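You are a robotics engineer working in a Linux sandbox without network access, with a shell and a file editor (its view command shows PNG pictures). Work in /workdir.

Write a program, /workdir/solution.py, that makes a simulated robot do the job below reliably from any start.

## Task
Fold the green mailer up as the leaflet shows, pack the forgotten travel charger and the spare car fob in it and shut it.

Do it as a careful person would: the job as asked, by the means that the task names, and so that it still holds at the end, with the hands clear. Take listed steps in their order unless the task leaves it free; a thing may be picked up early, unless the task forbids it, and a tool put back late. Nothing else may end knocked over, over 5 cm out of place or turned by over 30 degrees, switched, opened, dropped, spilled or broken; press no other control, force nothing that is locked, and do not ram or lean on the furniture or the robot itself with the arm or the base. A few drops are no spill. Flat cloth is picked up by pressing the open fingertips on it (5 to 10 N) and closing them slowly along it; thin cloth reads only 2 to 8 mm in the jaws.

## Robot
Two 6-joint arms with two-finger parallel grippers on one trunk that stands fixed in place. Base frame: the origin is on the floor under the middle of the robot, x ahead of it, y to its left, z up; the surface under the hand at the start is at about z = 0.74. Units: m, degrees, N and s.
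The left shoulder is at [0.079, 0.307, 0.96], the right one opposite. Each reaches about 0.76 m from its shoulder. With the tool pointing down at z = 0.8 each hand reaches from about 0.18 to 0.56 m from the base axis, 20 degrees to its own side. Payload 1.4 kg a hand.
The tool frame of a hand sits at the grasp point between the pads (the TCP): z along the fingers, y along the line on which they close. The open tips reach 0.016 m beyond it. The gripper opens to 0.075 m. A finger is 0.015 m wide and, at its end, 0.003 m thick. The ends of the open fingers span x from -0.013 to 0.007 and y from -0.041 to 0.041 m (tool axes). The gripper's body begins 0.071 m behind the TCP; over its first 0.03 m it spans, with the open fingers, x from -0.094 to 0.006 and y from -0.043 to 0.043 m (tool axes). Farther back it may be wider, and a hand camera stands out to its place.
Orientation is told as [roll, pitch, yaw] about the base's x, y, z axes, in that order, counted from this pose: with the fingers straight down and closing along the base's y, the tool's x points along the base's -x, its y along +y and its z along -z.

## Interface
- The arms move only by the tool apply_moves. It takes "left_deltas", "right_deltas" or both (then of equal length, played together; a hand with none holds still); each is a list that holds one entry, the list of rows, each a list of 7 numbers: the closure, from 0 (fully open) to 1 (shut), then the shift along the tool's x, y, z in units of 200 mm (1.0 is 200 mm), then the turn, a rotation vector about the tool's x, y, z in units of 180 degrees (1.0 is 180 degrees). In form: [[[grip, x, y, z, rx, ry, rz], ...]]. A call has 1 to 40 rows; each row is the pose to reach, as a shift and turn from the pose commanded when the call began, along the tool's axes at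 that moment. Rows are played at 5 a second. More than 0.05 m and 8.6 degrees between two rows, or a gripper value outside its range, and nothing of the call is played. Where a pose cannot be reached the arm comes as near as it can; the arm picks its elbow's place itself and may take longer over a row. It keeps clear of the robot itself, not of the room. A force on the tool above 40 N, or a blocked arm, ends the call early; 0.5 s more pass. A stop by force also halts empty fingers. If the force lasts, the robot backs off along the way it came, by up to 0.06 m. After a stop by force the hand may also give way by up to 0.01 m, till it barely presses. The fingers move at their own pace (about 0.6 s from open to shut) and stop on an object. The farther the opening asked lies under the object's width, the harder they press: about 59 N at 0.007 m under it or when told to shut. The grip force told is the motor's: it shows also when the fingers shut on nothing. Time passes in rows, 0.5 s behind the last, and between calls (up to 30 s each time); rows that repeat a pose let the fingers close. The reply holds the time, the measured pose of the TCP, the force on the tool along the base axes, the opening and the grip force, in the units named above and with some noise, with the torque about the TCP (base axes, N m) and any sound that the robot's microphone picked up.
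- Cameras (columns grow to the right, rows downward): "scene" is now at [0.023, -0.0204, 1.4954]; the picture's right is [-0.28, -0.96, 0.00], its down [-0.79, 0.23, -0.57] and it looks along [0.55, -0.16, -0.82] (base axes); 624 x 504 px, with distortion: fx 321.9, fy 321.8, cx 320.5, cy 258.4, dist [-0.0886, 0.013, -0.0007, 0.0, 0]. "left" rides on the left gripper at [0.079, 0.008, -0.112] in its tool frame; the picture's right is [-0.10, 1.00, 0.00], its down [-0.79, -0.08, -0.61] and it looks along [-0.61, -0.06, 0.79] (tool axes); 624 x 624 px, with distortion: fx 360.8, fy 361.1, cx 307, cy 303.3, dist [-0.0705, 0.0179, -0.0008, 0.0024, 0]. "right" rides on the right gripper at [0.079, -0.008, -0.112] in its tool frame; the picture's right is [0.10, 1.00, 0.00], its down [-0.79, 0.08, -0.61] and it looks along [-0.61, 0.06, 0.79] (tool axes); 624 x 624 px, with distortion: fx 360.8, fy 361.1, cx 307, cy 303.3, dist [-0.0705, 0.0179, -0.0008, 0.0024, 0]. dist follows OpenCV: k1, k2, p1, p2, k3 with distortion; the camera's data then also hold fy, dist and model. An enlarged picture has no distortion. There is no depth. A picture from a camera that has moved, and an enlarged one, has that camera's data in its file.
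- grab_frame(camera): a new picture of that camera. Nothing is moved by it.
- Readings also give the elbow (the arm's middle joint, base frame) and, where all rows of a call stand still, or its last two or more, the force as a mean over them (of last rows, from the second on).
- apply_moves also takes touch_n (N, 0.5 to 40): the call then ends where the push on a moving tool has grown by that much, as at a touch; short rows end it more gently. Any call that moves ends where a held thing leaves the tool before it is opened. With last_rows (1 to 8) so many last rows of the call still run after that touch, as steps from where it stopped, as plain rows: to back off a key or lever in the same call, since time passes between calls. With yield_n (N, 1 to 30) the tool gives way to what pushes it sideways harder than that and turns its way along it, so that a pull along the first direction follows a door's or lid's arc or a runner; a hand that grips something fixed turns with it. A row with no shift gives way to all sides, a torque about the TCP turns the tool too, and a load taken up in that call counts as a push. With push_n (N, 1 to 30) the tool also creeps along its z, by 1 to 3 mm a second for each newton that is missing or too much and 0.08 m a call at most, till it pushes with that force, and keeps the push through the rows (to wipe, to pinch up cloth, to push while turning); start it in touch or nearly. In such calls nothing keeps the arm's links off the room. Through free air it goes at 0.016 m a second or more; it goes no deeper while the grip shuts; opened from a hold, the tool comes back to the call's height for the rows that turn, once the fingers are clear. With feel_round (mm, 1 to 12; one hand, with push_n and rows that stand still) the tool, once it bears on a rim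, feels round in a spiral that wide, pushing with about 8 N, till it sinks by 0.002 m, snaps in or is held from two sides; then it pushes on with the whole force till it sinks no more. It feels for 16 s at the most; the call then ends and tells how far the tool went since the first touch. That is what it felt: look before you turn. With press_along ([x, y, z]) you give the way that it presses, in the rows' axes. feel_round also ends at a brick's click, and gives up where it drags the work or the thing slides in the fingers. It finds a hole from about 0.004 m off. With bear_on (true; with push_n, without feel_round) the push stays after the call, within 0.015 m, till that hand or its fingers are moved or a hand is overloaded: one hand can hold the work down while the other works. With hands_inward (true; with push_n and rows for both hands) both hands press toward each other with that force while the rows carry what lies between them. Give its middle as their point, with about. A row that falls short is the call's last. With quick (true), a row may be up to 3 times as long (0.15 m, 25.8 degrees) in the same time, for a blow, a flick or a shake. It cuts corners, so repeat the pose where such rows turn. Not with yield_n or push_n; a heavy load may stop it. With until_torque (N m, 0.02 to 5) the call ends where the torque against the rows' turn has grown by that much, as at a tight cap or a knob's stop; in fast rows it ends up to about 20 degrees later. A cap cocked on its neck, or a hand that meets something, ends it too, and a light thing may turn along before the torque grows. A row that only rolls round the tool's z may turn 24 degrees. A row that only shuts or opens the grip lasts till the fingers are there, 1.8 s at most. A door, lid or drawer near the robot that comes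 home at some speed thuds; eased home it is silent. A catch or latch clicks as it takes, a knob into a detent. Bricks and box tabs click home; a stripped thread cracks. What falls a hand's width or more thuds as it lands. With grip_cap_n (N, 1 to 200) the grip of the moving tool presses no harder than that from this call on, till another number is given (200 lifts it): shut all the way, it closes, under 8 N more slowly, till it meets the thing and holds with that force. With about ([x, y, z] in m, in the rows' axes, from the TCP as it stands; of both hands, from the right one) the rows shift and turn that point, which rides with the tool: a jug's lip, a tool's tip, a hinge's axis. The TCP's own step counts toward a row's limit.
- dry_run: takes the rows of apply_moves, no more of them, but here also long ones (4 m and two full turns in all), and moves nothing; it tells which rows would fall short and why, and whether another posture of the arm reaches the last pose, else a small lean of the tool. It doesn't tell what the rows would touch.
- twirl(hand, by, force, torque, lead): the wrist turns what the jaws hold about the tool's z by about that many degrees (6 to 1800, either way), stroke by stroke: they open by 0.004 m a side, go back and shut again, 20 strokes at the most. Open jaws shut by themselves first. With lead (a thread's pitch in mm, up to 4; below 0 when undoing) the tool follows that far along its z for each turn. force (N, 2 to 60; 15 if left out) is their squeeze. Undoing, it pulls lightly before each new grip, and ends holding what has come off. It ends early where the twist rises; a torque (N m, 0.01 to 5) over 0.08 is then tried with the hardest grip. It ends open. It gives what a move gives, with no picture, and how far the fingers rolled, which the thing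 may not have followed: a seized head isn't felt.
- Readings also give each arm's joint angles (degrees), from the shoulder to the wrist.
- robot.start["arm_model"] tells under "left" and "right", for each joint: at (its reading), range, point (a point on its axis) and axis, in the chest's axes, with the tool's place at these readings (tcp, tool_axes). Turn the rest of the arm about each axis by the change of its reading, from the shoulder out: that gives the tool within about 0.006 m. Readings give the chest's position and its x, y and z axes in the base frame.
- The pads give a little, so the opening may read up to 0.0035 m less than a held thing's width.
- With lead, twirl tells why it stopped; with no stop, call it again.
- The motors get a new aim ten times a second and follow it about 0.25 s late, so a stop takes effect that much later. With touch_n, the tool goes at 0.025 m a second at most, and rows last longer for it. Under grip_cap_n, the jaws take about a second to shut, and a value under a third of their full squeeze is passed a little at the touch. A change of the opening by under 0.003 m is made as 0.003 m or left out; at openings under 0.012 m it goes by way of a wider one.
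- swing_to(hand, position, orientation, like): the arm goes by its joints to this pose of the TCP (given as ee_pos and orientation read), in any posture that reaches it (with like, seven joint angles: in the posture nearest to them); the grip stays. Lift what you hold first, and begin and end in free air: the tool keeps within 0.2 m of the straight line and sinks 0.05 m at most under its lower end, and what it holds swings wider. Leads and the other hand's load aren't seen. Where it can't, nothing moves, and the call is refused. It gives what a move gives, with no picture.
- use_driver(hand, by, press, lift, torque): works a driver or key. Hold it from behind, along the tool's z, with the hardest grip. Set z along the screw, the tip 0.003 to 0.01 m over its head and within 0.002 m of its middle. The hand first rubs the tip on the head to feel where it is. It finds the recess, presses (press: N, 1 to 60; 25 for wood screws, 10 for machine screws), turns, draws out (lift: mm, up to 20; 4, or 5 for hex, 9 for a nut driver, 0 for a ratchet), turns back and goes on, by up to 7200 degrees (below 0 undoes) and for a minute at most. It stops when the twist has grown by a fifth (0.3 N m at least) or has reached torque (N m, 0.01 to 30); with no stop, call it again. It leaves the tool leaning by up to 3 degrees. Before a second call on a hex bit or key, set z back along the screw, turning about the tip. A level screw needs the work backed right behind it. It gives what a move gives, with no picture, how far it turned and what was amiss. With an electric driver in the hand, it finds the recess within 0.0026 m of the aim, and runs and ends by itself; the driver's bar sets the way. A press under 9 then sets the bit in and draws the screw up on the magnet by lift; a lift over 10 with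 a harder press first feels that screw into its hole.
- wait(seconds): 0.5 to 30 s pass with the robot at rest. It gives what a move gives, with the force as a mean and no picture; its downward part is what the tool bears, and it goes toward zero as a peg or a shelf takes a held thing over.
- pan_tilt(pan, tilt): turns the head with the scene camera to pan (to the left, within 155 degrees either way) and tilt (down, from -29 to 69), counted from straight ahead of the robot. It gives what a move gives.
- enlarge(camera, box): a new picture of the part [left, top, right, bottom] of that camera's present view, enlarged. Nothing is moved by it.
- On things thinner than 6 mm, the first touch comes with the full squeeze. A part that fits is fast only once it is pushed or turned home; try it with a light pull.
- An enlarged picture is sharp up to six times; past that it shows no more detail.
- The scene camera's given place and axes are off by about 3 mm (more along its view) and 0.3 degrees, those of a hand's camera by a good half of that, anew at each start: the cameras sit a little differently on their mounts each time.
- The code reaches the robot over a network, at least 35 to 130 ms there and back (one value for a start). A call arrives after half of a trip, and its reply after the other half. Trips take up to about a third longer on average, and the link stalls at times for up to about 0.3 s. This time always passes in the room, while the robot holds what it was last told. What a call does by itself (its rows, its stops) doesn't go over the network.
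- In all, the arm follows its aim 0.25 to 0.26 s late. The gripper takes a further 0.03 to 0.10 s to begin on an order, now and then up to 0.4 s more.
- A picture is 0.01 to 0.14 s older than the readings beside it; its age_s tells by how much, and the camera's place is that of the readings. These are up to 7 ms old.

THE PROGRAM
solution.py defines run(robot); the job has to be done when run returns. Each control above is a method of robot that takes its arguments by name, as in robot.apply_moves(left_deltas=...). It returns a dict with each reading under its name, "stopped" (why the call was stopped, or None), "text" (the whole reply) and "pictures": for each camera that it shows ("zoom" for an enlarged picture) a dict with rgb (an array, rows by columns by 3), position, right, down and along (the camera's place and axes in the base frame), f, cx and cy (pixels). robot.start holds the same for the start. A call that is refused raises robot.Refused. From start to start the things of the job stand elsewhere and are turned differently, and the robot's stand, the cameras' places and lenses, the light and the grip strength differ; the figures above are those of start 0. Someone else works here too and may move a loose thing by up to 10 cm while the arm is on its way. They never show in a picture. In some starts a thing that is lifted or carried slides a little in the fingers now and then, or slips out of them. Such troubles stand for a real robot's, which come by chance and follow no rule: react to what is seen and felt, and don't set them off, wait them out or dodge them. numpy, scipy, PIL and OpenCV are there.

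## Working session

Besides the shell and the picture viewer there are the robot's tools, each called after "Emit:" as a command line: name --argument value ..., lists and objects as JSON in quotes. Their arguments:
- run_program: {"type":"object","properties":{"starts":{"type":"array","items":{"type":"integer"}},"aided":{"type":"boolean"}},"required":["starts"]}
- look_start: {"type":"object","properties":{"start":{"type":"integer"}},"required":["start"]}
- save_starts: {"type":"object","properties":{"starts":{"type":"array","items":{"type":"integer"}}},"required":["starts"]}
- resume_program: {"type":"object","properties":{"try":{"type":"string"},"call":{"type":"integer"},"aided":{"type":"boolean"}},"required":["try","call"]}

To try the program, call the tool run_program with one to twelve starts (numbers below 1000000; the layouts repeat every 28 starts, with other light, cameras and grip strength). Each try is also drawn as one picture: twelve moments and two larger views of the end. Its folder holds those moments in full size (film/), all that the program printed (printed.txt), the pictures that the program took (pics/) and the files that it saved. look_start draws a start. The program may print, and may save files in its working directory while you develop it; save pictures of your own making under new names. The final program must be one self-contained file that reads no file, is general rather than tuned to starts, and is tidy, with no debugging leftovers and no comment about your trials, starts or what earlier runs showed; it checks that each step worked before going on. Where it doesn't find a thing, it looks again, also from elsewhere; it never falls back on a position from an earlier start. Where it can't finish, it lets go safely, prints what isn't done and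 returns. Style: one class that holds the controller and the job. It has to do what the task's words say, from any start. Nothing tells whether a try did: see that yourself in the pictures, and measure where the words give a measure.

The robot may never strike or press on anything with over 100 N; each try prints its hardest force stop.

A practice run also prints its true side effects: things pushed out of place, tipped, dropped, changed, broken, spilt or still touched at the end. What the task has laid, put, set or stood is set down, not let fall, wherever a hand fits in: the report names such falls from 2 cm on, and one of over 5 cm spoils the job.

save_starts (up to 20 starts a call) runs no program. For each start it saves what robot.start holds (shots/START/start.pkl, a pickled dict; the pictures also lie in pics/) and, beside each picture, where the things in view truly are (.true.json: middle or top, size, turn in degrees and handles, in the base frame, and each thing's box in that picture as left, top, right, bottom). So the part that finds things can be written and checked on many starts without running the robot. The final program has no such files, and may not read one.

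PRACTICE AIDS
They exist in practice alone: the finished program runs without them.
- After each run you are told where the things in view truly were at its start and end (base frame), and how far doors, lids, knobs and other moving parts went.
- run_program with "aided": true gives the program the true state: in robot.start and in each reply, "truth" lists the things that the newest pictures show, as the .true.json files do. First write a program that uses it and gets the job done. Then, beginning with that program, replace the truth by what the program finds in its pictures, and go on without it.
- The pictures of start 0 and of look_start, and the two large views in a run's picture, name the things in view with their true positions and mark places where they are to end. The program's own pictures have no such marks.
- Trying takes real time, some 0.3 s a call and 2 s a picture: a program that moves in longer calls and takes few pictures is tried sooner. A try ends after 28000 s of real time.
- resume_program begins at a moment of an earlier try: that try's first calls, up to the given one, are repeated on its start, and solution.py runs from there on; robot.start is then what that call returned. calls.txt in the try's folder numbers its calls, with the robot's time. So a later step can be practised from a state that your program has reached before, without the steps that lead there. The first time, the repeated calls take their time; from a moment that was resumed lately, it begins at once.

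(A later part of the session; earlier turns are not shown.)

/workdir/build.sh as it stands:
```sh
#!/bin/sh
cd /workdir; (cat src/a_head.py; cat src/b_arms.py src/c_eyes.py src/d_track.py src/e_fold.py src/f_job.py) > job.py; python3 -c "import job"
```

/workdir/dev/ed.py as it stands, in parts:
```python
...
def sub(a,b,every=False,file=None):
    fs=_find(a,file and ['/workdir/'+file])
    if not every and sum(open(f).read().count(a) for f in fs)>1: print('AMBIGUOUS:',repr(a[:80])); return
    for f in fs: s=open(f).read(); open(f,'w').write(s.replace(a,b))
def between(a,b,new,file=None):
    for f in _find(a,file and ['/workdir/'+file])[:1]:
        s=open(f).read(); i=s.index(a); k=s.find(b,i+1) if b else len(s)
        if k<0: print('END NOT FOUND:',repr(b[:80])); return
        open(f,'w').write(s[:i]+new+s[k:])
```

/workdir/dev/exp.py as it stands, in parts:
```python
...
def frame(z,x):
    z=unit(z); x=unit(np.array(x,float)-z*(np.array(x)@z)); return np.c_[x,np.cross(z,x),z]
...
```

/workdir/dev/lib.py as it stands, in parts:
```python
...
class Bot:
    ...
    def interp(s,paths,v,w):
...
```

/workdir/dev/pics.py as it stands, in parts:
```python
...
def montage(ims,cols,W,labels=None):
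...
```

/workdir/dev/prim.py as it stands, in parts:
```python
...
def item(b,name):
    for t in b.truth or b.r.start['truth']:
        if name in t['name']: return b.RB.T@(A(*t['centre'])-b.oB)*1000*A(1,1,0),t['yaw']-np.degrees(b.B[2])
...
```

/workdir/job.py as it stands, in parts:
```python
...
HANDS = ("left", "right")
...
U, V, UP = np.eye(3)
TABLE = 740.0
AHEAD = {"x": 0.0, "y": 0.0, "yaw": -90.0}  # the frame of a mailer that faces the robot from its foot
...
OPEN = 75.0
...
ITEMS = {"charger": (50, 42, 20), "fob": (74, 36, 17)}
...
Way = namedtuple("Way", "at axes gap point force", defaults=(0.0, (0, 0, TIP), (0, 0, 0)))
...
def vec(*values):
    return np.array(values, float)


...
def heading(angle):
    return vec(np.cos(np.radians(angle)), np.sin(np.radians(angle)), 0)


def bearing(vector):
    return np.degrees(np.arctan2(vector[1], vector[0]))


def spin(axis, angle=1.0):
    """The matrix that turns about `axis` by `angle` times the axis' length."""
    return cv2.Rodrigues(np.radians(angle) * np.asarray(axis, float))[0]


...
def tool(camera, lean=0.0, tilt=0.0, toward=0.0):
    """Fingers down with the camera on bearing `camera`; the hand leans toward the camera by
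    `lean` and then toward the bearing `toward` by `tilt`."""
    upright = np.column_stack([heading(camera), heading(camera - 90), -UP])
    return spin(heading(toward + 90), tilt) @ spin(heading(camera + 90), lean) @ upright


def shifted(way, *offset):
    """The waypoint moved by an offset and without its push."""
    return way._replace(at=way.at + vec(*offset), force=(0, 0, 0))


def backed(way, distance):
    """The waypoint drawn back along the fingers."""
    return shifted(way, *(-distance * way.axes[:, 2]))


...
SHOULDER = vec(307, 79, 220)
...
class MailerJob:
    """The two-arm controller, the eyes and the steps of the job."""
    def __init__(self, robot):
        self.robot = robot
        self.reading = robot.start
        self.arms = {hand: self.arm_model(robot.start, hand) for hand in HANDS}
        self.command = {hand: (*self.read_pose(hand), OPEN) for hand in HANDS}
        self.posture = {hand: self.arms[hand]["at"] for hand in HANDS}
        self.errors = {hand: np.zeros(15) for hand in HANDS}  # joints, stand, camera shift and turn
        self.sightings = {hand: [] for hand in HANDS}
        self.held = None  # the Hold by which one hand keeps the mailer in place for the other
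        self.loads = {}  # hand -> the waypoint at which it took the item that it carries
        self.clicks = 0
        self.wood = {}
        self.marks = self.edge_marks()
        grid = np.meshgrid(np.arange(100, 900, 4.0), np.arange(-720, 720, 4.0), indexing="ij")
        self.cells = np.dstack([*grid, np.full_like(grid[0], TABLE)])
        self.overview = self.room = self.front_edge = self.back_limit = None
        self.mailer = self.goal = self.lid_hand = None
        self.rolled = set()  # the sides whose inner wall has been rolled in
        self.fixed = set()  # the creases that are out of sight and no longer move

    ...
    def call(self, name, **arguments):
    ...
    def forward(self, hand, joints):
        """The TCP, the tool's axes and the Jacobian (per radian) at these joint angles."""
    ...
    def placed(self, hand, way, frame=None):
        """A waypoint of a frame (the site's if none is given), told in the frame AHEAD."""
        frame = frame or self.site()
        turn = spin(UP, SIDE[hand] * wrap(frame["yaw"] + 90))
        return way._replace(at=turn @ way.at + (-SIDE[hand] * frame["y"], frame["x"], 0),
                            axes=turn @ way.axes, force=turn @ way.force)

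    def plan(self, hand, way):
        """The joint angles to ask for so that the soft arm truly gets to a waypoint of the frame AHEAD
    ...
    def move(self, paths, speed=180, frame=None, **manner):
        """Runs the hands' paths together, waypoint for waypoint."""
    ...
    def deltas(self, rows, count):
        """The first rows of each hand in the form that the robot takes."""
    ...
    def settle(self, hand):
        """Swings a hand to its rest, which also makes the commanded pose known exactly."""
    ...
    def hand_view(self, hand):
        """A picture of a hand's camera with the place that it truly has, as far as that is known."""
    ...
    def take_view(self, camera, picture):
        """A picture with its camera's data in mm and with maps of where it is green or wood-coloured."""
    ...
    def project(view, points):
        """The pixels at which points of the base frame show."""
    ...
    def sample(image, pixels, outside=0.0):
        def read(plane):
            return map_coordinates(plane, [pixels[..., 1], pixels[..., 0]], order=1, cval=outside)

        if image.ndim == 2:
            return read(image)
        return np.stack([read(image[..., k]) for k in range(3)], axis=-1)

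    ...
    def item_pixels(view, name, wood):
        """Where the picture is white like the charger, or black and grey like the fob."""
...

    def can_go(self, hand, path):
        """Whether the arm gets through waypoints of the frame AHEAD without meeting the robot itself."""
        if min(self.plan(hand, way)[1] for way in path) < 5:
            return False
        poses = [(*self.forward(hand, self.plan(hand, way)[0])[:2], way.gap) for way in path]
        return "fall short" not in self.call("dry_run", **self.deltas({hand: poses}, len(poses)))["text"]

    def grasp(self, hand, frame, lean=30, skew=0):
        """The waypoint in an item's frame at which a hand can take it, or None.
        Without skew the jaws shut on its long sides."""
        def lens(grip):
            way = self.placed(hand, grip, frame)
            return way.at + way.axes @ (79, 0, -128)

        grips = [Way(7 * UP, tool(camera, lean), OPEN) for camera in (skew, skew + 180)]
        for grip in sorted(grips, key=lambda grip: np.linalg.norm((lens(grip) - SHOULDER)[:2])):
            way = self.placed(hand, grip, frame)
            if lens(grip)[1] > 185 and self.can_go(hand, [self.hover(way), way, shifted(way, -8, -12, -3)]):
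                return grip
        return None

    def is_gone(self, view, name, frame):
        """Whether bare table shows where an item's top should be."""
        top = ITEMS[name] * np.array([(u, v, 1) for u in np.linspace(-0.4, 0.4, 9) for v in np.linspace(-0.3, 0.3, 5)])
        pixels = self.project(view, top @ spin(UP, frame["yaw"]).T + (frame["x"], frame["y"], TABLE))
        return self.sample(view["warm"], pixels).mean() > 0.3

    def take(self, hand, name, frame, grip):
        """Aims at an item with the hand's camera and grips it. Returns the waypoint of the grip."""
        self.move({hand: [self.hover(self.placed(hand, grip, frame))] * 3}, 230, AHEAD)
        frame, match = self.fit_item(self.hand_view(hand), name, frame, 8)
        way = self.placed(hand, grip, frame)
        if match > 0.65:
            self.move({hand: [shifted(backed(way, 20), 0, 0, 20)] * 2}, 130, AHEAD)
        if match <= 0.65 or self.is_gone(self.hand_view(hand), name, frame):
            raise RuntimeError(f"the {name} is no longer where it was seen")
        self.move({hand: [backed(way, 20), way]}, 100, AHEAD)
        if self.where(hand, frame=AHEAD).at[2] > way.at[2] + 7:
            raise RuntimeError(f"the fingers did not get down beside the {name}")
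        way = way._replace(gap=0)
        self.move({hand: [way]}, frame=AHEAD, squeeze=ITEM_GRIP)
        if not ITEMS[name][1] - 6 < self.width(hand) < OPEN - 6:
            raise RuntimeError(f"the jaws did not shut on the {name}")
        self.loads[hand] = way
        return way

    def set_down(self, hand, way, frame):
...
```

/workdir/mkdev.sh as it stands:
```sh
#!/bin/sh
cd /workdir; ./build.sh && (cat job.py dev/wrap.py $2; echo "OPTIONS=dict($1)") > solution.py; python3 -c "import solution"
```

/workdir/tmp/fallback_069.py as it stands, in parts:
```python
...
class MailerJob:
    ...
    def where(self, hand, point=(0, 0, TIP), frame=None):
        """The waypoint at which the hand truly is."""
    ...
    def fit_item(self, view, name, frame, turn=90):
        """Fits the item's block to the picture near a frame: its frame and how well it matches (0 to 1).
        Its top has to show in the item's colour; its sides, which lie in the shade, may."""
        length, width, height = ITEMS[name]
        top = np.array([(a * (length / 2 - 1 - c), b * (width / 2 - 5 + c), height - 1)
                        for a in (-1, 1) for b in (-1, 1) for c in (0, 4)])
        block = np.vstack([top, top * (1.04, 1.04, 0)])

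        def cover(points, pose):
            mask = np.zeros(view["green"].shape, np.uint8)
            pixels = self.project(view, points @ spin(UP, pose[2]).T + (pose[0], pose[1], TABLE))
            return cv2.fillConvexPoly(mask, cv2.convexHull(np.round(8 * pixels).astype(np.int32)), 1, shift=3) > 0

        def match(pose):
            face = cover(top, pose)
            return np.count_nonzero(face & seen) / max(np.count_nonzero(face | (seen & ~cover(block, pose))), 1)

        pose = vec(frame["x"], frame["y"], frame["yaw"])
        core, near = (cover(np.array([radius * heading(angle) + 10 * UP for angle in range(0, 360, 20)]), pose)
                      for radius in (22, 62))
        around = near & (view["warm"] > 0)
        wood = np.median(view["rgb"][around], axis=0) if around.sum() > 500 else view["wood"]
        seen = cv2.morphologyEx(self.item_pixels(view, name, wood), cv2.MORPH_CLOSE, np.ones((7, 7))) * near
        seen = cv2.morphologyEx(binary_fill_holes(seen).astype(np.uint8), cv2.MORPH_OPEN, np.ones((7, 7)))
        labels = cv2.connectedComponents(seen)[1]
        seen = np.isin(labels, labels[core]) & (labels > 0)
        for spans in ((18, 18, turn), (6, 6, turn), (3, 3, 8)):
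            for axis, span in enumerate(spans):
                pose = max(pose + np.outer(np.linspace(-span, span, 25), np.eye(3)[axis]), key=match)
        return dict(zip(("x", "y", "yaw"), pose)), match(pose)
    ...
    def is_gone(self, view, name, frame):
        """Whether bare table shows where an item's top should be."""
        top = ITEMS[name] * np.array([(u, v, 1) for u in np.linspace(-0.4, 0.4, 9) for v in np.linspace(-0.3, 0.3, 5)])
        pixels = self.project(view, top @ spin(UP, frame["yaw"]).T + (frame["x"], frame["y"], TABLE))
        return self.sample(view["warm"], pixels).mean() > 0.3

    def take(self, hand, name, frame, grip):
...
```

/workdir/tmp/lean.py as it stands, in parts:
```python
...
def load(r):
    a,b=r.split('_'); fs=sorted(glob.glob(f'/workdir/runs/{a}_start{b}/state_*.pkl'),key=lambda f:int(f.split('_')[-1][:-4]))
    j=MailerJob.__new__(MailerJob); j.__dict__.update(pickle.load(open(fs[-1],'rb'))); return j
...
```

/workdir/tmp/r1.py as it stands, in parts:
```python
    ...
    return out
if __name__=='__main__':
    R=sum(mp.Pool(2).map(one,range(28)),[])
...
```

```bash
cd /workdir; cat > tmp/g1.py <<'X'
import sys; sys.path[:0]=['/workdir','/workdir/dev']
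from job import *; from pics import *
import pickle,multiprocessing as mp
MOUNT={'left':(vec(79,8,-112),np.array([[-.10,1,0],[-.79,-.08,-.61],[-.61,-.06,.79]])),'right':(vec(79,-8,-112),np.array([[.10,1,0],[-.79,.08,-.61],[-.61,.06,.79]]))}
def pairs(d):
    fs=sorted(glob.glob(d+'/pics/*.png'),key=lambda f:int(os.path.basename(f).split('_')[0]))
    k=[os.path.basename(f)[:-4].split('_')[1] for f in fs]
    return [(fs[i],fs[i+1],k[i]) for i in range(1,len(fs)-1) if k[i-1]=='zoom' and k[i] in HANDS and k[i+1]==k[i]]
def close_view(j,f,h):
    p=load(f); m=MOUNT[h]; rows=np.array([p['right'],p['down'],p['along']]); ax=Rotation.from_matrix(rows.T@m[1]).as_matrix(); tcp=1000*vec(*p['position'])-ax@m[0]
    at=tcp+36*ax[:,2]-20*UP
    p=dict(p,position=vec(*p['position'])+UP*(TABLE+7-at[2])/1000)
    return j.take_view(h,p),dict(x=at[0],y=at[1],yaw=bearing(ax[:,1])+90)
if __name__=='__main__':
    out=[]
    for d in sorted(glob.glob('/workdir/runs/0*')):
        if int(os.path.basename(d)[:3])>=54:
            for a,b,h in pairs(d):
                if json.load(open(b[:-4]+'.json'))['position'][2]<0.93: out.append((a,b,h))
    pickle.dump(out,open('/workdir/tmp/close.pkl','wb')); print(len(out))
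X
python3 tmp/g1.py; cat > tmp/g2.py <<'X'
from g1 import *
E=pickle.load(open('/workdir/tmp/close.pkl','rb'))
def one(e):
    a,b,h=e; j=MailerJob.__new__(MailerJob); j.wood={}
    va=j.take_view(h,load(a)); v,fr=close_view(j,b,h)
    top=vec(42,36,19)*np.array([(u,w,1) for u in np.linspace(-.35,.35,9) for w in np.linspace(-.3,.3,5)])
    px=j.project(v,top@spin(UP,fr['yaw']).T+(fr['x'],fr['y'],TABLE))
    ring=np.array([r*heading(t) for r in (55,65,75) for t in range(0,360,5)])+(fr['x'],fr['y'],TABLE); rp=j.project(v,ring)
    ok=j.sample(v['warm'],rp)>.5; wood=np.median(j.sample(v['rgb'],rp)[ok],axis=0) if ok.sum()>10 else v['wood']
    c=np.median(j.sample(v['rgb'],px),axis=0)
    return j.sample(v['warm'],px).mean(),[j.sample(j.item_pixels(v,n,wood),px).mean() for n in ITEMS],c,v['wood'],wood,ok.mean()
if __name__=='__main__':
    np.set_printoptions(precision=2,suppress=True,linewidth=200)
    R=mp.Pool(os.cpu_count()).map(one,E); pickle.dump(R,open('/workdir/tmp/close_r.pkl','wb'))
    for e,r in zip(E,R):
        if r[0]>.05 or max(r[1])<.8: print(e[1][14:].replace('/pics',''),'%.2f'%r[0],np.array(r[1]),r[2].round(),r[3].round(),r[4].round(),'%.2f'%r[5])
X
cd tmp; OMP_NUM_THREADS=1 python3 g2.py | head -70
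```

```text
305
060_start197/050_left.png 0.27 [0.77 0.  ] [234. 224. 219.] [200. 174. 143.] [172. 144. 114.] 0.89
060_start200/050_left.png 0.07 [0.91 0.01] [233. 225. 212.] [219. 199. 164.] [200. 176. 136.] 0.89
060_start206/432_left.png 0.00 [0.76 0.  ] [229. 216. 201.] [210. 187. 150.] [205. 183. 147.] 0.94
060_start210/049_left.png 0.22 [0.78 0.  ] [224. 220. 219.] [189. 172. 141.] [181. 164. 135.] 0.97
060_start216/458_left.png 0.65 [0.07 0.11] [150. 131. 101.] [201. 176. 141.] [201. 177. 142.] 0.87
060_start220/084_right.png 1.00 [0. 0.] [189. 168. 133.] [214. 191. 152.] [187. 164. 129.] 0.85
060_start220/119_right.png 0.11 [0.09 0.77] [68. 67. 67.] [219. 197. 159.] [173. 150. 119.] 0.70
064_start197/050_left.png 0.31 [0.7 0. ] [257. 255. 247.] [233. 211. 181.] [209. 183. 148.] 0.90
064_start198/417_left.png 0.89 [0.   0.17] [130. 107.  78.] [165. 139. 103.] [167. 142. 107.] 0.97
064_start200/050_left.png 0.11 [0.88 0.  ] [233. 224. 211.] [219. 199. 164.] [199. 175. 135.] 0.87
064_start207/050_left.png 0.08 [0.91 0.  ] [259. 259. 259.] [230. 216. 194.] [222. 208. 182.] 1.00
064_start210/050_left.png 1.00 [0. 0.] [197. 179. 148.] [202. 184. 153.] [195. 178. 148.] 0.89
064_start210/084_left.png 0.33 [0.65 0.  ] [244. 239. 235.] [208. 189. 155.] [204. 184. 152.] 0.99
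064_start210/473_left.png 0.06 [0.94 0.  ] [212. 210. 209.] [176. 159. 131.] [173. 156. 128.] 1.00
064_start324/084_right.png 0.09 [0.07 0.81] [68. 68. 73.] [186. 174. 144.] [183. 171. 144.] 0.93
064_start333/430_right.png 0.18 [0.14 0.69] [47. 48. 49.] [171. 151. 118.] [162. 143. 112.] 0.95
065_start1008/050_left.png 0.11 [0.89 0.  ] [250. 244. 241.] [235. 211. 173.] [222. 196. 157.] 0.84
065_start1008/430_left.png 1.00 [0. 0.] [174. 154. 128.] [196. 172. 135.] [193. 171. 135.] 0.87
065_start1023/084_right.png 0.18 [0.04 0.76] [85. 75. 68.] [186. 160. 118.] [206. 176. 132.] 0.97
065_start1023/472_right.png 0.07 [0.03 0.88] [58. 56. 50.] [204. 171. 127.] [198. 166. 122.] 0.96
065_start1024/049_left.png 1.00 [0. 0.] [186. 163. 128.] [196. 171. 133.] [196. 171. 134.] 0.93
065_start1025/432_left.png 0.98 [0.   0.04] [162. 146. 125.] [179. 164. 138.] [181. 165. 137.] 0.91
065_start1027/081_right.png 0.22 [0.1  0.67] [60. 58. 62.] [182. 164. 137.] [183. 164. 137.] 1.00
065_start1027/430_left.png 0.08 [0.9 0. ] [240. 246. 250.] [196. 182. 155.] [196. 182. 155.] 1.00
065_start1031/085_right.png 0.11 [0.04 0.76] [80. 73. 69.] [218. 194. 163.] [207. 180. 146.] 1.00
066_start2017/049_left.png 1.00 [0. 0.] [185. 162. 138.] [208. 185. 159.] [184. 159. 133.] 0.90
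066_start2018/049_left.png 1.00 [0. 0.] [142. 119.  90.] [164. 140. 104.] [160. 136. 100.] 0.83
066_start2022/083_right.png 0.07 [0.   0.94] [49. 45. 45.] [178. 158. 125.] [174. 149. 115.] 0.99
066_start2024/081_right.png 0.10 [0.01 0.89] [52. 48. 43.] [204. 179. 144.] [197. 171. 134.] 0.95
066_start2024/468_right.png 0.07 [0.07 0.83] [51. 48. 50.] [193. 166. 130.] [192. 166. 131.] 0.96
066_start2028/435_right.png 0.15 [0.05 0.77] [86. 80. 77.] [187. 167. 133.] [207. 183. 145.] 0.95
066_start2030/432_left.png 0.11 [0.89 0.  ] [258. 257. 258.] [254. 228. 191.] [223. 200. 171.] 1.00
068_start2033/437_left.png 0.11 [0.88 0.  ] [255. 237. 224.] [228. 195. 151.] [227. 194. 150.] 1.00
068_start2045/051_left.png 0.05 [0.88 0.  ] [231. 229. 221.] [210. 193. 158.] [204. 188. 150.] 0.98
069_start3025/410_left.png 0.11 [0.89 0.  ] [236. 214. 195.] [204. 172. 128.] [200. 167. 121.] 0.99
069_start3033/084_right.png 0.11 [0.   0.83] [72. 67. 62.] [222. 203. 163.] [215. 192. 148.] 0.98
069_start3033/423_left.png 0.94 [0.   0.05] [183. 160. 126.] [222. 202. 168.] [202. 178. 140.] 0.98
069_start3039/083_right.png 0.21 [0.07 0.73] [85. 78. 76.] [168. 147. 113.] [195. 170. 132.] 0.98
069_start3041/431_left.png 0.15 [0.85 0.  ] [197. 186. 179.] [165. 139. 104.] [169. 142. 107.] 1.00
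069_start3043/412_left.png 0.11 [0.89 0.  ] [243. 245. 241.] [216. 200. 162.] [211. 195. 160.] 0.99
069_start3043/443_right.png 1.00 [0. 0.] [204. 175. 132.] [210. 181. 135.] [212. 184. 139.] 0.82
069_start3044/443_right.png 1.00 [0. 0.] [178. 160. 132.] [209. 190. 152.] [188. 168. 139.] 0.81
069_start3045/436_right.png 1.00 [0. 0.] [172. 148. 117.] [199. 175. 140.] [171. 147. 115.] 0.83
069_start3046/051_left.png 0.12 [0.91 0.  ] [258. 258. 232.] [258. 226. 164.] [258. 217. 153.] 0.99
069_start3048/457_left.png 1.00 [0. 0.] [185. 166. 136.] [198. 179. 146.] [198. 180. 148.] 0.94
070_start4032/051_left.png 0.15 [0.89 0.  ] [233. 229. 221.] [215. 199. 164.] [191. 169. 128.] 0.83
070_start4035/051_left.png 0.22 [1. 0.] [232. 200. 182.] [205. 164. 123.] [189. 144. 102.] 1.00
070_start4035/086_left.png 0.39 [0.98 0.  ] [240. 207. 188.] [213. 171. 129.] [197. 151. 107.] 1.00
070_start4035/121_left.png 0.40 [0.97 0.  ] [228. 197. 178.] [202. 163. 123.] [187. 144. 102.] 1.00
070_start4035/156_left.png 0.24 [1. 0.] [249. 216. 195.] [220. 176. 133.] [203. 155. 110.] 1.00
070_start4035/190_left.png 0.07 [0.96 0.  ] [257. 224. 203.] [230. 185. 139.] [212. 162. 115.] 1.00
070_start4038/084_right.png 0.24 [0.   0.76] [63. 58. 57.] [228. 206. 169.] [219. 194. 154.] 1.00
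070_start4040/086_right.png 0.11 [0.   0.89] [59. 55. 54.] [236. 210. 166.] [224. 196. 150.] 0.94
070_start4043/449_right.png 1.00 [0. 0.] [183. 162. 129.] [204. 182. 144.] [181. 159. 125.] 0.87
070_start4043/478_right.png 0.55 [0.06 0.24] [114. 105.  98.] [176. 162. 131.] [214. 191. 154.] 0.97
070_start4043/533_right.png 0.61 [0.   0.24] [111. 101.  95.] [174. 159. 129.] [211. 189. 152.] 0.96
070_start4045/404_left.png 1.00 [0. 0.] [156. 130.  95.] [186. 158. 115.] [160. 134. 100.] 0.93
070_start4055/051_left.png 0.18 [0.82 0.  ] [258. 251. 234.] [235. 205. 157.] [228. 196. 147.] 0.99
070_start4055/087_right.png 0.20 [0.06 0.73] [71. 69. 68.] [228. 212. 178.] [217. 198. 156.] 1.00
070_start4059/432_left.png 1.00 [0. 0.] [180. 156. 119.] [212. 188. 144.] [182. 155. 116.] 0.85
071_start4032/051_left.png 0.15 [0.86 0.  ] [232. 229. 220.] [209. 195. 162.] [191. 168. 128.] 0.83
```

```bash
cd /workdir/tmp; cat > g3.py <<'X'
from g1 import *
j=MailerJob.__new__(MailerJob); ims=[]; L=[]
for n in (446,475,478,504,530,533):
    f=glob.glob(f'/workdir/runs/070_start4043/pics/{n}_*.png')
    if not f: continue
    j.wood={}; v=j.take_view('right',load(f[0])); im=cv2.imread(f[0])[130:480,130:480]
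    wood=np.median(v['rgb'][130:480,130:480][v['warm'][130:480,130:480]>0],axis=0)
    m=j.item_pixels(v,'fob',wood)[130:480,130:480]; ims+= [im]; L+=[str(n)]; o=im.copy(); o[m>0]=(0,0,255); ims+=[o]; L+=['']
    print(n,wood,v['wood'])
montage(ims,4,330,L)
X
python3 g3.py
```

```text
446 [205.58035 183.96867 146.08043] [211.19669 188.80768 149.9948 ]
475 [214.53545 192.98074 155.90695] [134.25174 131.70352 110.70711]
478 [215.93594 193.45947 155.77895] [176.26376 161.51898 130.85562]
504 [209.83344 188.73201 152.48865] [131.4567  128.63495 108.34443]
530 [205.22523 184.57275 149.08853] [127.73676  125.39184  105.324356]
533 [213.92809 191.62552 154.18063] [174.23706 159.45352 129.01656]
```

View /workdir/tmp/a.png

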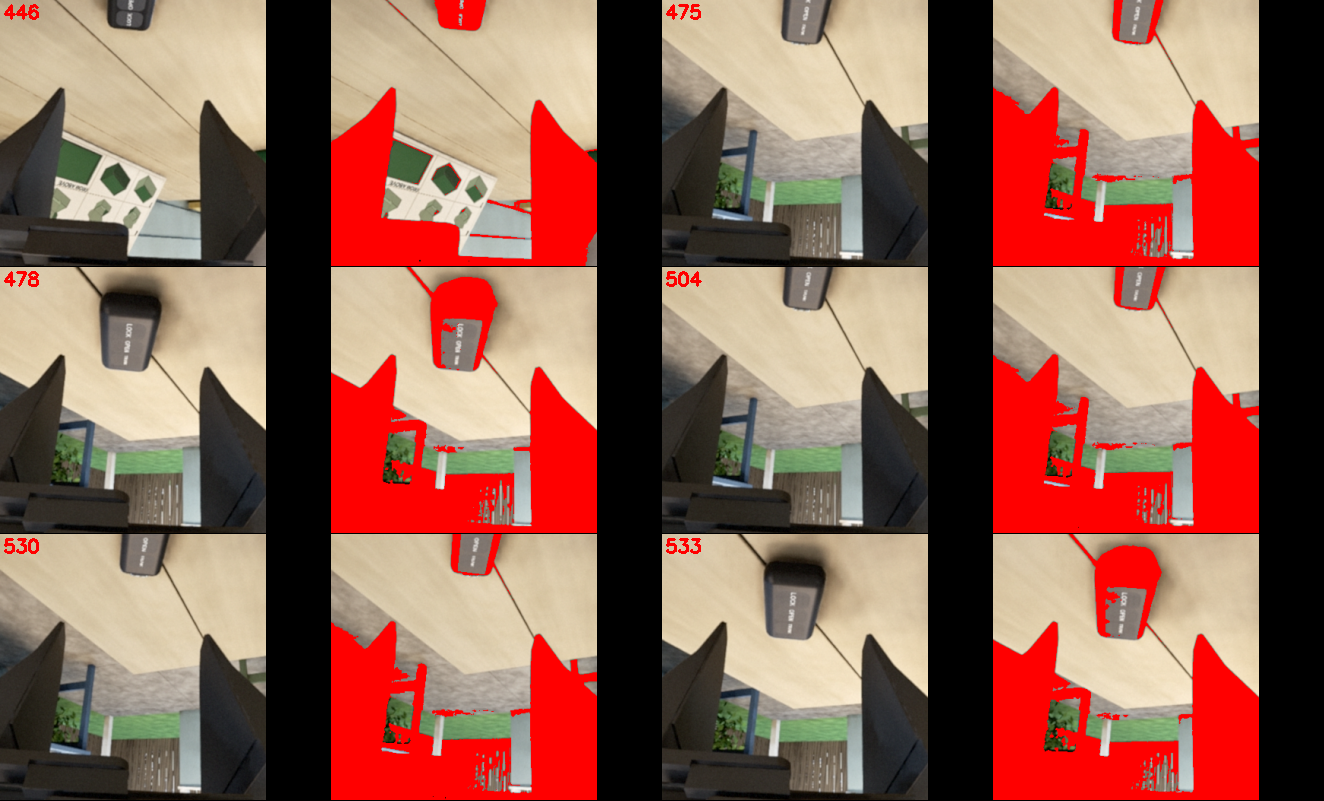

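```bash
cd /workdir; (cd tmp; OMP_NUM_THREADS=1 python3 i4.py | cut -c1-250); cat tmp/i7.py | head -30; cat tmp/i8.py | head -30
PYTHONPATH=dev python3 - <<'X'
from ed import *
between('''    @staticmethod
    def item_pixels(view, name, wood):''','''        if name == "charger":
            mask =''','''    def wood_near(self, view, frame):
        """The colour of the table round an item."""
        ring = np.array([radius * heading(angle) for radius in (46, 54, 62) for angle in range(0, 360, 5)])
        pixels = self.project(view, ring + (frame["x"], frame["y"], TABLE))
        colours = self.sample(view["rgb"], pixels)[self.sample(view["warm"], pixels) > 0.5]
        return np.median(colours, axis=0) if len(colours) > 20 else view["wood"]

    @staticmethod
    def tint(view, wood):
        """The picture's colours as shares of the wood's, and their paleness: 0 for the wood's hue, 1 for grey."""
        colour = view["rgb"] / wood
        return colour, np.log(colour[..., 2] / colour[..., 0]) / np.log(wood[0] / wood[2])

    def item_pixels(self, view, name, wood):
        """Where the picture is white like the charger, or black and grey like the fob."""
        colour, paleness = self.tint(view, wood)
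''')
X
sed -n '/def wood_near/,/def item_candidates/p' src/c_eyes.py; cat dev/ed.py
```

```text
charger scene 173 median q 0.99 rms [4.  4.  0.6] max [11.  12.5  2. ]
    | 0.97 057_start181:482 | 0.98 051_start4:36 | 0.98 054_start1:51 | 0.98 054_start4:51 | 0.98 054_start4:438 | 0.98 054_start9:34
charger hand 110 median q 0.99 rms [3.7 4.3 0.9] max [ 9.2 13.5  4. ]
    | 0.89 057_start168:37 | 0.9 057_start194:390 | 0.91 057_start194:363 | 0.91 057_start194:417 | 0.91 060_start210:41 | 0.93 055_start117:37
fob scene 141 median q 0.98 rms [6.1 6.  0.8] max [13.  14.5  2.5]
    | 0.85 055_start124:56 | 0.85 055_start124:429 | 0.89 060_start208:66 | 0.89 060_start208:379 | 0.92 054_start2:410 | 0.93 054_start2:56
fob hand 91 median q 0.95 rms [4.2 4.9 1.1] max [ 9.5 17.8  3.3]
    | 0.88 057_start173:402 | 0.88 060_start200:72 | 0.89 060_start197:72 | 0.9 056_start155:406 | 0.9 060_start204:72 | 0.91 050_start13:42
import sys; sys.path[:0]=['/workdir','/workdir/dev','/workdir/tmp']
from i4 import *
def one2(a):
    e,k=a
    j=MailerJob.__new__(MailerJob); v=view_of(j,e); t=e['truth']; hand=e['cam']!='scene'
    v['wood']=v['wood']/k
    f,q=j.fit_item(v,e['name'],dict(x=t[0]+2,y=t[1]-2,yaw=t[2]+2 if hand else 0),8 if hand else 90); d=vec(*f.values())-t; d[2]=(d[2]+90)%180-90
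    return q,d
if __name__=='__main__':
    E=E[::3]; P=mp.Pool(os.cpu_count())
    for k in (.7,.85,1.2,1.4):
        R=P.map(one2,[(e,k) for e in E])
        for n in ITEMS:
            for hand in (0,1):
                r=sorted([(round(q,2),e['run'],e['n'],d) for e,(q,d) in zip(E,R) if e['name']==n and (e['cam']!='scene')==hand],key=lambda x:x[0]); D=np.array([x[3] for x in r])
                print(k,n,'hand' if hand else 'scene',len(r),'med',r[len(r)//2][0],'max',np.abs(D).max(0),*[f'{a} {b[:3]}_{b[9:]}:{c}' for a,b,c,_ in r[:4]],sep=' | ')
import sys; sys.path[:0]=['/workdir','/workdir/dev','/workdir/tmp']
from i4 import *
def one3(e):
    d='/workdir/runs/'+e['run']; n=int(os.path.basename(e['pic']).split('_')[0])
    fs=[f for f in glob.glob(d+'/pics/*_scene.png') if int(os.path.basename(f).split('_')[0])<n]
    f=max(fs,key=lambda f:int(os.path.basename(f).split('_')[0]))
    st=[g for g in glob.glob(d+'/state_*.pkl') if int(g.split('_')[-1][:-4])<=e['n']]
    if not st: return None
    S=pickle.load(open(max(st,key=lambda f:int(f.split('_')[-1][:-4])),'rb'))
    j=MailerJob.__new__(MailerJob); j.__dict__.update(S); j.wood=dict(e['wood']); out=[]
    if not hasattr(j,'cells'): return None
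    w=j.wood['scene']
    for k in (.6,.7,.85,1,1.2,1.4,1.7):
        j.wood['scene']=w/k; v=j.take_view('scene',load(f))
        c=[m for l in (1,1.3,.7) for m in j.item_candidates(v,e['name'],l)[:3]]; dist=[np.hypot(*(m[:2]-e['truth'][:2])) for m in c]
        out.append(bool(dist) and min(dist)<25)
    return out
if __name__=='__main__':
    E=[e for e in E if e['cam']=='scene'][::2]; R=mp.Pool(os.cpu_count()).map(one3,E)
    for n in ITEMS:
        r=np.array([x for e,x in zip(E,R) if x and e['name']==n]); print(n,len(r),'misses',(~r).sum(0))
        print([(e['run'],e['n'],np.array(x,int)) for e,x in zip(E,R) if x and e['name']==n and not all(x[2:5])])
    def wood_near(self, view, frame):
        """The colour of the table round an item."""
        ring = np.array([radius * heading(angle) for radius in (46, 54, 62) for angle in range(0, 360, 5)])
        pixels = self.project(view, ring + (frame["x"], frame["y"], TABLE))
        colours = self.sample(view["rgb"], pixels)[self.sample(view["warm"], pixels) > 0.5]
        return np.median(colours, axis=0) if len(colours) > 20 else view["wood"]

    @staticmethod
    def tint(view, wood):
        """The picture's colours as shares of the wood's, and their paleness: 0 for the wood's hue, 1 for grey."""
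        colour = view["rgb"] / wood
        return colour, np.log(colour[..., 2] / colour[..., 0]) / np.log(wood[0] / wood[2])

    def item_pixels(self, view, name, wood):
        """Where the picture is white like the charger, or black and grey like the fob."""
        colour, paleness = self.tint(view, wood)
        if name == "charger":
            mask = (paleness > 0.42) & (colour[..., 2] > 0.9) & (paleness + colour[..., 2] > 1.85)
        else:
            mask = colour[..., :2].max(axis=-1) < np.where(paleness > 0.7, 0.7, 0.5)
        return (mask & (view["green"] < 0.5)).astype(np.float32)

    def item_candidates(self, view, name, light):
"""sub(old,new[,all]) / between(start,end,new): edit whichever src file holds the text; warns and goes on"""
import glob
def _find(a,files=None):
    fs=[f for f in (files or sorted(glob.glob('/workdir/src/*.py'))) if a in open(f).read()]
    if not fs: print('NOT FOUND:',repr(a[:80]))
    return fs
def sub(a,b,every=False,file=None):
    fs=_find(a,file and ['/workdir/'+file])
    if not every and sum(open(f).read().count(a) for f in fs)>1: print('AMBIGUOUS:',repr(a[:80])); return
    for f in fs: s=open(f).read(); open(f,'w').write(s.replace(a,b))
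def between(a,b,new,file=None):
    for f in _find(a,file and ['/workdir/'+file])[:1]:
        s=open(f).read(); i=s.index(a); k=s.find(b,i+1) if b else len(s)
        if k<0: print('END NOT FOUND:',repr(b[:80])); return
        open(f,'w').write(s[:i]+new+s[k:])
```

```bash
cd /workdir; PYTHONPATH=dev python3 - <<'X'
from ed import *
sub('''np.where(paleness > 0.7, 0.7, 0.5)''','''np.interp(paleness, (0.25, 0.45), (0.5, 0.7))''')
sub('''        around = near & (view["warm"] > 0)
        wood = np.median(view["rgb"][around], axis=0) if around.sum() > 500 else view["wood"]
        seen = cv2.morphologyEx(self.item_pixels(view, name, wood), cv2.MORPH_CLOSE, np.ones((7, 7))) * near
''','''        seen = self.item_pixels(view, name, self.wood_near(view, frame))
        seen = cv2.morphologyEx(seen, cv2.MORPH_CLOSE, np.ones((7, 7))) * near
''')
sub('''        return self.sample(view["warm"], pixels).mean() > 0.3
''','''        colour, paleness = self.tint(view, self.wood_near(view, frame))
        return self.sample(np.float32((paleness < 0.25) & (colour[..., 0] > 0.45)), pixels).mean() > 0.35
''')
X
./build.sh; cd tmp; OMP_NUM_THREADS=1 python3 i4.py | cut -c1-250
cat > g4.py <<'X'
from g1 import *
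import importlib.util
sp=importlib.util.spec_from_file_location('old','/workdir/tmp/fallback_069.py'); old=importlib.util.module_from_spec(sp); sp.loader.exec_module(old)
E=pickle.load(open('/workdir/tmp/close.pkl','rb')); R0=pickle.load(open('/workdir/tmp/close_r.pkl','rb'))
def hover_view(j,f,h):
    p=load(f); m=MOUNT[h]; rows=np.array([p['right'],p['down'],p['along']]); ax=Rotation.from_matrix(rows.T@m[1]).as_matrix(); tcp=1000*vec(*p['position'])-ax@m[0]
    at=tcp+46*ax[:,2]-75*UP
    p=dict(p,position=vec(*p['position'])+UP*(TABLE+7-at[2])/1000)
    return j.take_view(h,p),dict(x=at[0],y=at[1],yaw=bearing(ax[:,1])+90)
def one(a):
    (a,b,h),r=a; out=[]
    name=list(ITEMS)[int(np.argmax(r[1]))] if max(r[1])>.2 else None
    for C in (old.MailerJob,MailerJob):
        j=C.__new__(C); j.wood={}
        v,fr=hover_view(j,a,h); q=max(j.fit_item(v,name,dict(fr,yaw=fr['yaw']+s),8)[1] for s in ((0,90) if name=='charger' else (0,))) if name else 9
        out.append(q)
    v,fr=close_view(j,b,h)
    top=vec(42,36,19)*np.array([(u,w,1) for u in np.linspace(-.35,.35,9) for w in np.linspace(-.3,.3,5)])
    px=j.project(v,top@spin(UP,fr['yaw']).T+(fr['x'],fr['y'],TABLE)); c,p=j.tint(v,j.wood_near(v,fr))
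    return name,out,j.sample(np.float32((p<.25)&(c[...,0]>.45)),px).mean(),r[0]
if __name__=='__main__':
    R=mp.Pool(os.cpu_count()).map(one,list(zip(E,R0))); nm=lambda e:e[1][14:].replace('/pics','').replace('start','')
    for n in ITEMS:
        r=sorted([(x[1][1],x[1][0],nm(e)) for e,x in zip(E,R) if x[0]==n]); print(n,len(r),'new/old match low:',[f'{a:.2f}/{b:.2f} {c}' for a,b,c in r[:7]]); print('  old lowest',np.round(sorted(x[1] for x in r)[:7],2))
        r=sorted([(x[2],x[3],nm(e)) for e,x in zip(E,R) if x[0]==n])[::-1]; print('  bare high:',[f'{a:.2f}/{b:.2f} {c}' for a,b,c in r[:7]])
    r=sorted([(x[2],x[3],nm(e)) for e,x in zip(E,R) if x[0] is None]); print('gone',len(r),[f'{a:.2f}/{b:.2f} {c}' for a,b,c in r[:8]])
X
OMP_NUM_THREADS=1 python3 g4.py
```

```text
charger scene 173 median q 0.99 rms [4.  4.  0.6] max [11.  12.5  2. ]
    | 0.97 056_start156:51 | 0.97 057_start181:482 | 0.98 050_start26:26 | 0.98 051_start26:26 | 0.98 052_start26:26 | 0.98 053_start26:245
charger hand 110 median q 0.99 rms [3.7 4.3 0.9] max [ 9.5 13.2  4. ]
    | 0.89 060_start210:41 | 0.9 057_start168:37 | 0.92 057_start194:390 | 0.92 057_start194:417 | 0.93 055_start117:37 | 0.93 055_start126:37
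fob scene 141 median q 0.98 rms [6.1 5.9 0.8] max [13.  14.8  3.8]
    | 0.85 055_start124:56 | 0.85 055_start124:429 | 0.89 060_start208:66 | 0.89 060_start208:379 | 0.92 054_start2:56 | 0.92 054_start2:410
fob hand 91 median q 0.95 rms [4.2 4.8 1.4] max [ 9.2 17.8  5.3]
    | 0.89 060_start197:72 | 0.89 060_start204:72 | 0.9 051_start26:32 | 0.9 052_start26:32 | 0.9 054_start1:59 | 0.9 055_start124:432
charger 167 new/old match low: ['0.85/0.87 060_202/426_left.png', '0.88/0.88 066_2017/122_left.png', '0.88/0.89 066_2017/199_left.png', '0.89/0.89 066_2017/161_left.png', '0.89/0.85 069_3046/051_left.png', '0.89/0.89 066_2017/083_left.png', '0.89/0.89 066_2017/235_left.png']
  old lowest [0.85 0.87 0.87 0.87 0.88 0.89 0.89]
  bare high: ['0.31/0.33 064_210/084_left.png', '0.26/0.31 064_197/050_left.png', '0.20/0.27 060_197/050_left.png', '0.16/0.22 060_210/049_left.png', '0.12/0.18 070_4055/051_left.png', '0.11/0.15 069_3041/431_left.png', '0.11/0.11 069_3043/412_left.png']
fob 121 new/old match low: ['0.85/0.84 060_203/423_right.png', '0.86/0.86 070_4055/087_right.png', '0.86/0.87 069_3033/084_right.png', '0.86/0.86 065_1017/085_right.png', '0.87/0.87 070_4038/084_right.png', '0.87/0.88 066_2022/083_right.png', '0.88/0.85 065_1029/443_right.png']
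  old lowest [0.84 0.85 0.86 0.86 0.86 0.87 0.87]
  bare high: ['0.24/0.24 070_4038/084_right.png', '0.21/0.21 069_3039/083_right.png', '0.20/0.20 070_4055/087_right.png', '0.19/0.18 064_333/430_right.png', '0.18/0.18 065_1023/084_right.png', '0.17/0.22 065_1027/081_right.png', '0.14/0.15 066_2028/435_right.png']
gone 17 ['0.65/0.65 060_216/458_left.png', '0.89/0.89 064_198/417_left.png', '0.94/0.94 069_3033/423_left.png', '0.94/0.98 065_1025/432_left.png', '1.00/1.00 060_220/084_right.png', '1.00/1.00 064_210/050_left.png', '1.00/1.00 065_1008/430_left.png', '1.00/1.00 065_1024/049_left.png']
```

```bash
cd /workdir/tmp; cat > g5.py <<'X'
from g4 import *
for n in (475,504,530):
    for C in (old.MailerJob,MailerJob):
        j=C.__new__(C); j.wood={}; v,fr=hover_view(j,f'/workdir/runs/070_start4043/pics/{n}_right.png','right'); f,q=j.fit_item(v,'fob',fr,8); print(n,'%.2f'%q,np.round(vec(*f.values())-vec(*fr.values()),1),end=' | ')
    print()
for r,h,ns,name in (('4043','right',(478,533),'fob'),('4035','left',(51,86,121,156,190),'charger')):
  for n in ns:
    j=MailerJob.__new__(MailerJob); j.wood={}; v,fr=close_view(j,f'/workdir/runs/070_start{r}/pics/{n:03d}_{h}.png',h); print(n,j.is_gone(v,name,fr),end=' ')
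X
python3 g5.py; cd ..; echo; sed -i 's/np.interp(paleness, (0.25, 0.45), (0.5, 0.7))/np.interp(paleness, (0.35, 0.6), (0.5, 0.7))/' src/c_eyes.py; ./build.sh; cd tmp; python3 g5.py; echo; OMP_NUM_THREADS=1 python3 i4.py fob | cut -c1-250
```

```text
475 0.93 [ 7.8 -4.  -0.7] | 475 0.92 [ 7.8 -4.5 -0.7] | 
504 0.53 [10.  -1.5 -0.7] | 504 0.92 [ 9.5 -3.2 -0.7] | 
530 0.93 [ 9.2 -2.2 -1.3] | 530 0.93 [ 9.2 -2.2 -1.3] | 
478 False 533 False 51 False 86 False 121 False 156 False 190 False 
475 0.93 [ 7.8 -4.  -0.7] | 475 0.92 [ 7.8 -4.5 -0.7] | 
504 0.53 [10.  -1.5 -0.7] | 504 0.92 [ 9.5 -3.2 -0.7] | 
530 0.93 [ 9.2 -2.2 -1.3] | 530 0.93 [ 9.2 -2.2 -1.3] | 
478 False 533 False 51 False 86 False 121 False 156 False 190 False 
fob scene 141 median q 0.98 rms [6.1 6.  0.8] max [13.  14.8  3.8]
    | 0.85 055_start124:56 | 0.85 055_start124:429 | 0.89 060_start208:66 | 0.89 060_start208:379 | 0.92 054_start2:56 | 0.92 054_start2:410
fob hand 91 median q 0.95 rms [4.2 4.9 1.3] max [ 9.  17.8  5.3]
    | 0.89 060_start197:72 | 0.9 051_start26:32 | 0.9 055_start124:432 | 0.9 056_start155:406 | 0.9 057_start173:402 | 0.9 057_start183:391
```

```bash
cd /workdir; PYTHONPATH=dev python3 - <<'X'
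from ed import *
between('''    @staticmethod
    def hover(way):''','''    def can_go''','''    @staticmethod
    def approach(way):
        """The waypoints down to a grip: for aiming, for a last look, before the item, and the grip itself."""
        return [shifted(backed(way, 30), 0, 0, 75), shifted(backed(way, 20), 0, 0, 20), backed(way, 20), way]

''')
between('''        """The waypoint in an item's frame at which a hand can take it, or None.''','''    def is_gone''','''        """The waypoint in an item's frame at which a hand can take it and has not tried in vain, or None.
        Without skew the jaws shut on its long sides."""
        def lens(grip):
            way = self.placed(hand, grip, frame)
            return way.at + way.axes @ (79, 0, -128)

        grips = [Way(7 * UP, tool(camera, lean), OPEN) for camera in (skew, skew + 180)]
        for grip in sorted(grips, key=lambda grip: np.linalg.norm((lens(grip) - SHOULDER)[:2])):
            way = self.placed(hand, grip, frame)
            tried = any(np.linalg.norm(way.at - other.at) < 12 and np.abs(way.axes - other.axes).max() < 0.12
                        for other in self.failed_grips[hand])
            path = self.approach(way) + self.approach(shifted(way, -8, -12, -3))
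            if lens(grip)[1] > 185 and not tried and self.can_go(hand, path):
                return grip
        return None

''')
between('''        self.move({hand: [self.hover(self.placed(hand, grip, frame))] * 3}, 230, AHEAD)''','''        if self.where(hand, frame=AHEAD).at[2] > way.at[2] + 7:''','''        way = self.placed(hand, grip, frame)
        self.failed_grips[hand].append(way)
        self.move({hand: self.approach(way)[:1] * 3}, 230, AHEAD)
        frame, match = self.fit_item(self.hand_view(hand), name, frame, 8)
        _, near, before, way = self.approach(self.placed(hand, grip, frame))
        if match > 0.65:
            self.move({hand: [near] * 2}, 130, AHEAD)
        if match <= 0.65 or self.is_gone(self.hand_view(hand), name, frame):
            raise RuntimeError(f"the {name} is no longer where it was seen")
        self.move({hand: [before, way]}, 100, AHEAD)
''')
sub('''        self.loads[hand] = way
        return way
''','''        self.failed_grips[hand].pop()
        self.loads[hand] = way
        return way
''')
sub('''        self.clicks = 0
''','''        self.failed_grips = {hand: [] for hand in HANDS}
        self.clicks = 0
''')
X
grep -n "hover" src/*; cat > dev/x_reach.py <<'X'

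class Dev(Dev):
    def run(s):
        s.say=lambda *a:None
        s.mailer=dict(x=400,y=0,yaw=-90)
        for h in HANDS: s.settle(h)
        out=open('probe.txt','w',buffering=1)
        fr=dict(x=234,y=326,yaw=-9); way=s.placed('left',Way(7*UP,tool(0,30),OPEN),fr); way2=s.placed('left',Way(7*UP,tool(180,30),OPEN),fr)
        for w in (way,way2):
          for path in ([s.approach(w)[0],w,shifted(w,-8,-12,-3)],s.approach(w)):
            print([round(s.plan('left',p)[1]) for p in path],file=out)
            if min(s.plan('left',p)[1] for p in path)<0: continue
            poses=[(*s.forward('left',s.plan('left',p)[0])[:2],p.gap) for p in path]
            print(s.call('dry_run',**s.deltas({'left':poses},40))['text'][:400],file=out)
        for y in (130,210,280,350,420,500):
            line=f'y{y}: '
            for x in (170,210,250,290,330):
                line+=f' x{x}:'
                for yaw in (-10,35,80,125):
                    fr=dict(x=x,y=y,yaw=yaw)
                    ch=((hand,lean,skew) for hand in ('left','right') for skew in (0,-15,15,-30,30,-45,45) for lean in (30,45,10) if s.grasp(hand,fr,lean,skew))
                    c=next(ch,None); line+=' '+('-' if c is None else 'ok' if c==('left',30,0) else f'{c[0][0]}{c[1]}/{c[2]}')
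            print(line,file=out)
X
./mkdev.sh "" dev/x_reach.py && echo built; cd tmp; OMP_NUM_THREADS=1 python3 i8.py | cut -c1-300
```

```text
AMBIGUOUS: '        self.clicks = 0\n'
built
charger 80 misses [0 0 0 0 0 0 0]
[]
fob 77 misses [0 0 0 0 0 0 0]
[]
```

Emit:
run_program --starts '[4045]' --aided true

```text
start 4045: the program ran to its end; ended at 3 s after 2 calls; force stops 0; side effects: none; picture: runs/073_start4045/film.png
truly, at the start (base frame, m): green mailer middle [0.448, 0.016, 0.741], turned -12.0 degrees; forgotten travel charger middle [0.268, 0.414, 0.75], turned -12.0 degrees; green mailer inside top [0.449, 0.02, 0.743], turned -12.0 degrees; spare car fob middle [0.528, -0.344, 0.748], turned -66.0 degrees; green mailer left back ear middle [0.35, 0.128, 0.741], turned to 0.0 degrees (shut 90.0, open 0.0); green mailer left wall top middle [0.284, 0.05, 0.741], turned to 0.0 degrees (shut 90.0, open 0.0); green mailer left lid wing middle [0.377, 0.215, 0.741], turned to 0.0 degrees (shut 90.0, open 0.0); green mailer left inner wall middle [0.249, 0.057, 0.741], turned to 0.0 degrees (shut 90.0, open 0.0); green mailer left outer wall middle [0.321, 0.043, 0.741], turned to -0.0 degrees (shut 90.0, open 0.0); green mailer back wall middle [0.466, 0.106, 0.741], turned to -0.0 degrees (shut 90.0, open 0.0); green mailer lid middle [0.484, 0.193, 0.741], turned to -0.0 degrees (shut 90.0, open 0.0); green mailer left front ear middle [0.314, -0.047, 0.741], turned to -0.0 degrees (shut 90.0, open 0.0); green mailer tuck flap middle [0.502, 0.277, 0.741], turned to -0.0 degrees (shut 90.0, open 0.0); green mailer front wall middle [0.43, -0.073, 0.741], turned to 0.0 degrees (shut 90.0, open 0.0); green mailer right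 back ear middle [0.582, 0.08, 0.741], turned to 0.0 degrees (shut 90.0, open 0.0); green mailer right lid wing middle [0.592, 0.171, 0.741], turned to 0.0 degrees (shut 90.0, open 0.0)
truly, at the end (base frame, m): green mailer middle [0.448, 0.016, 0.741], turned -12.0 degrees; forgotten travel charger middle [0.268, 0.414, 0.75], turned -12.0 degrees; green mailer inside top [0.449, 0.02, 0.743], turned -12.0 degrees; spare car fob middle [0.528, -0.344, 0.748], turned -66.0 degrees; green mailer left lid wing middle [0.377, 0.215, 0.741], turned to 0.0 degrees (shut 90.0, open 0.0); green mailer tuck flap middle [0.502, 0.277, 0.741], turned to -0.0 degrees (shut 90.0, open 0.0); green mailer lid middle [0.484, 0.193, 0.741], turned to -0.0 degrees (shut 90.0, open 0.0); green mailer left back ear middle [0.35, 0.128, 0.741], turned to 0.0 degrees (shut 90.0, open 0.0)
truly, parts that move: green mailer left back ear turns from 90 (shut) to 0 (open) degrees: 0 at the start, 0 to 0 on the way, 0 at the end; green mailer left wall top turns from 90 (shut) to 0 (open) degrees: 0 at the start, 0 to 0 on the way, 0 at the end; green mailer left lid wing turns from 90 (shut) to 0 (open) degrees: 0 at the start, 0 to 0 on the way, 0 at the end; green mailer left inner wall turns from 90 (shut) to 0 (open) degrees: 0 at the start, 0 to 0 on the way, 0 at the end; green mailer left outer wall turns from 90 (shut) to 0 (open) degrees: -0 at the start, -0 to -0 on the way, -0 at the end; green mailer back wall turns from 90 (shut) to 0 (open) degrees: -0 at the start, -0 to -0 on the way, -0 at the end; green mailer lid turns from 90 (shut) to 0 (open) degrees: -0 at the start, -0 to -0 on the way, -0 at the end; green mailer left front ear turns from 90 (shut) to 0 (open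) degrees: -0 at the start, -0 to -0 on the way, -0 at the end
DEV CRASH
```

```bash
cd /workdir; tail -4 runs/073_start4045/log.txt | cut -c1-200; PYTHONPATH=dev python3 - <<'X'
from ed import *
sub('''        self.clicks = 0
        self.wood = {}
''','''        self.failed_grips = {hand: [] for hand in HANDS}
        self.clicks = 0
        self.wood = {}
''')
X
./mkdev.sh "" dev/x_reach.py && echo built
```

```text
  File "solution.py", line 988, in grasp
    for other in self.failed_grips[hand])
                 ^^^^^^^^^^^^^^^^^
AttributeError: 'Dev' object has no attribute 'failed_grips'
built
```

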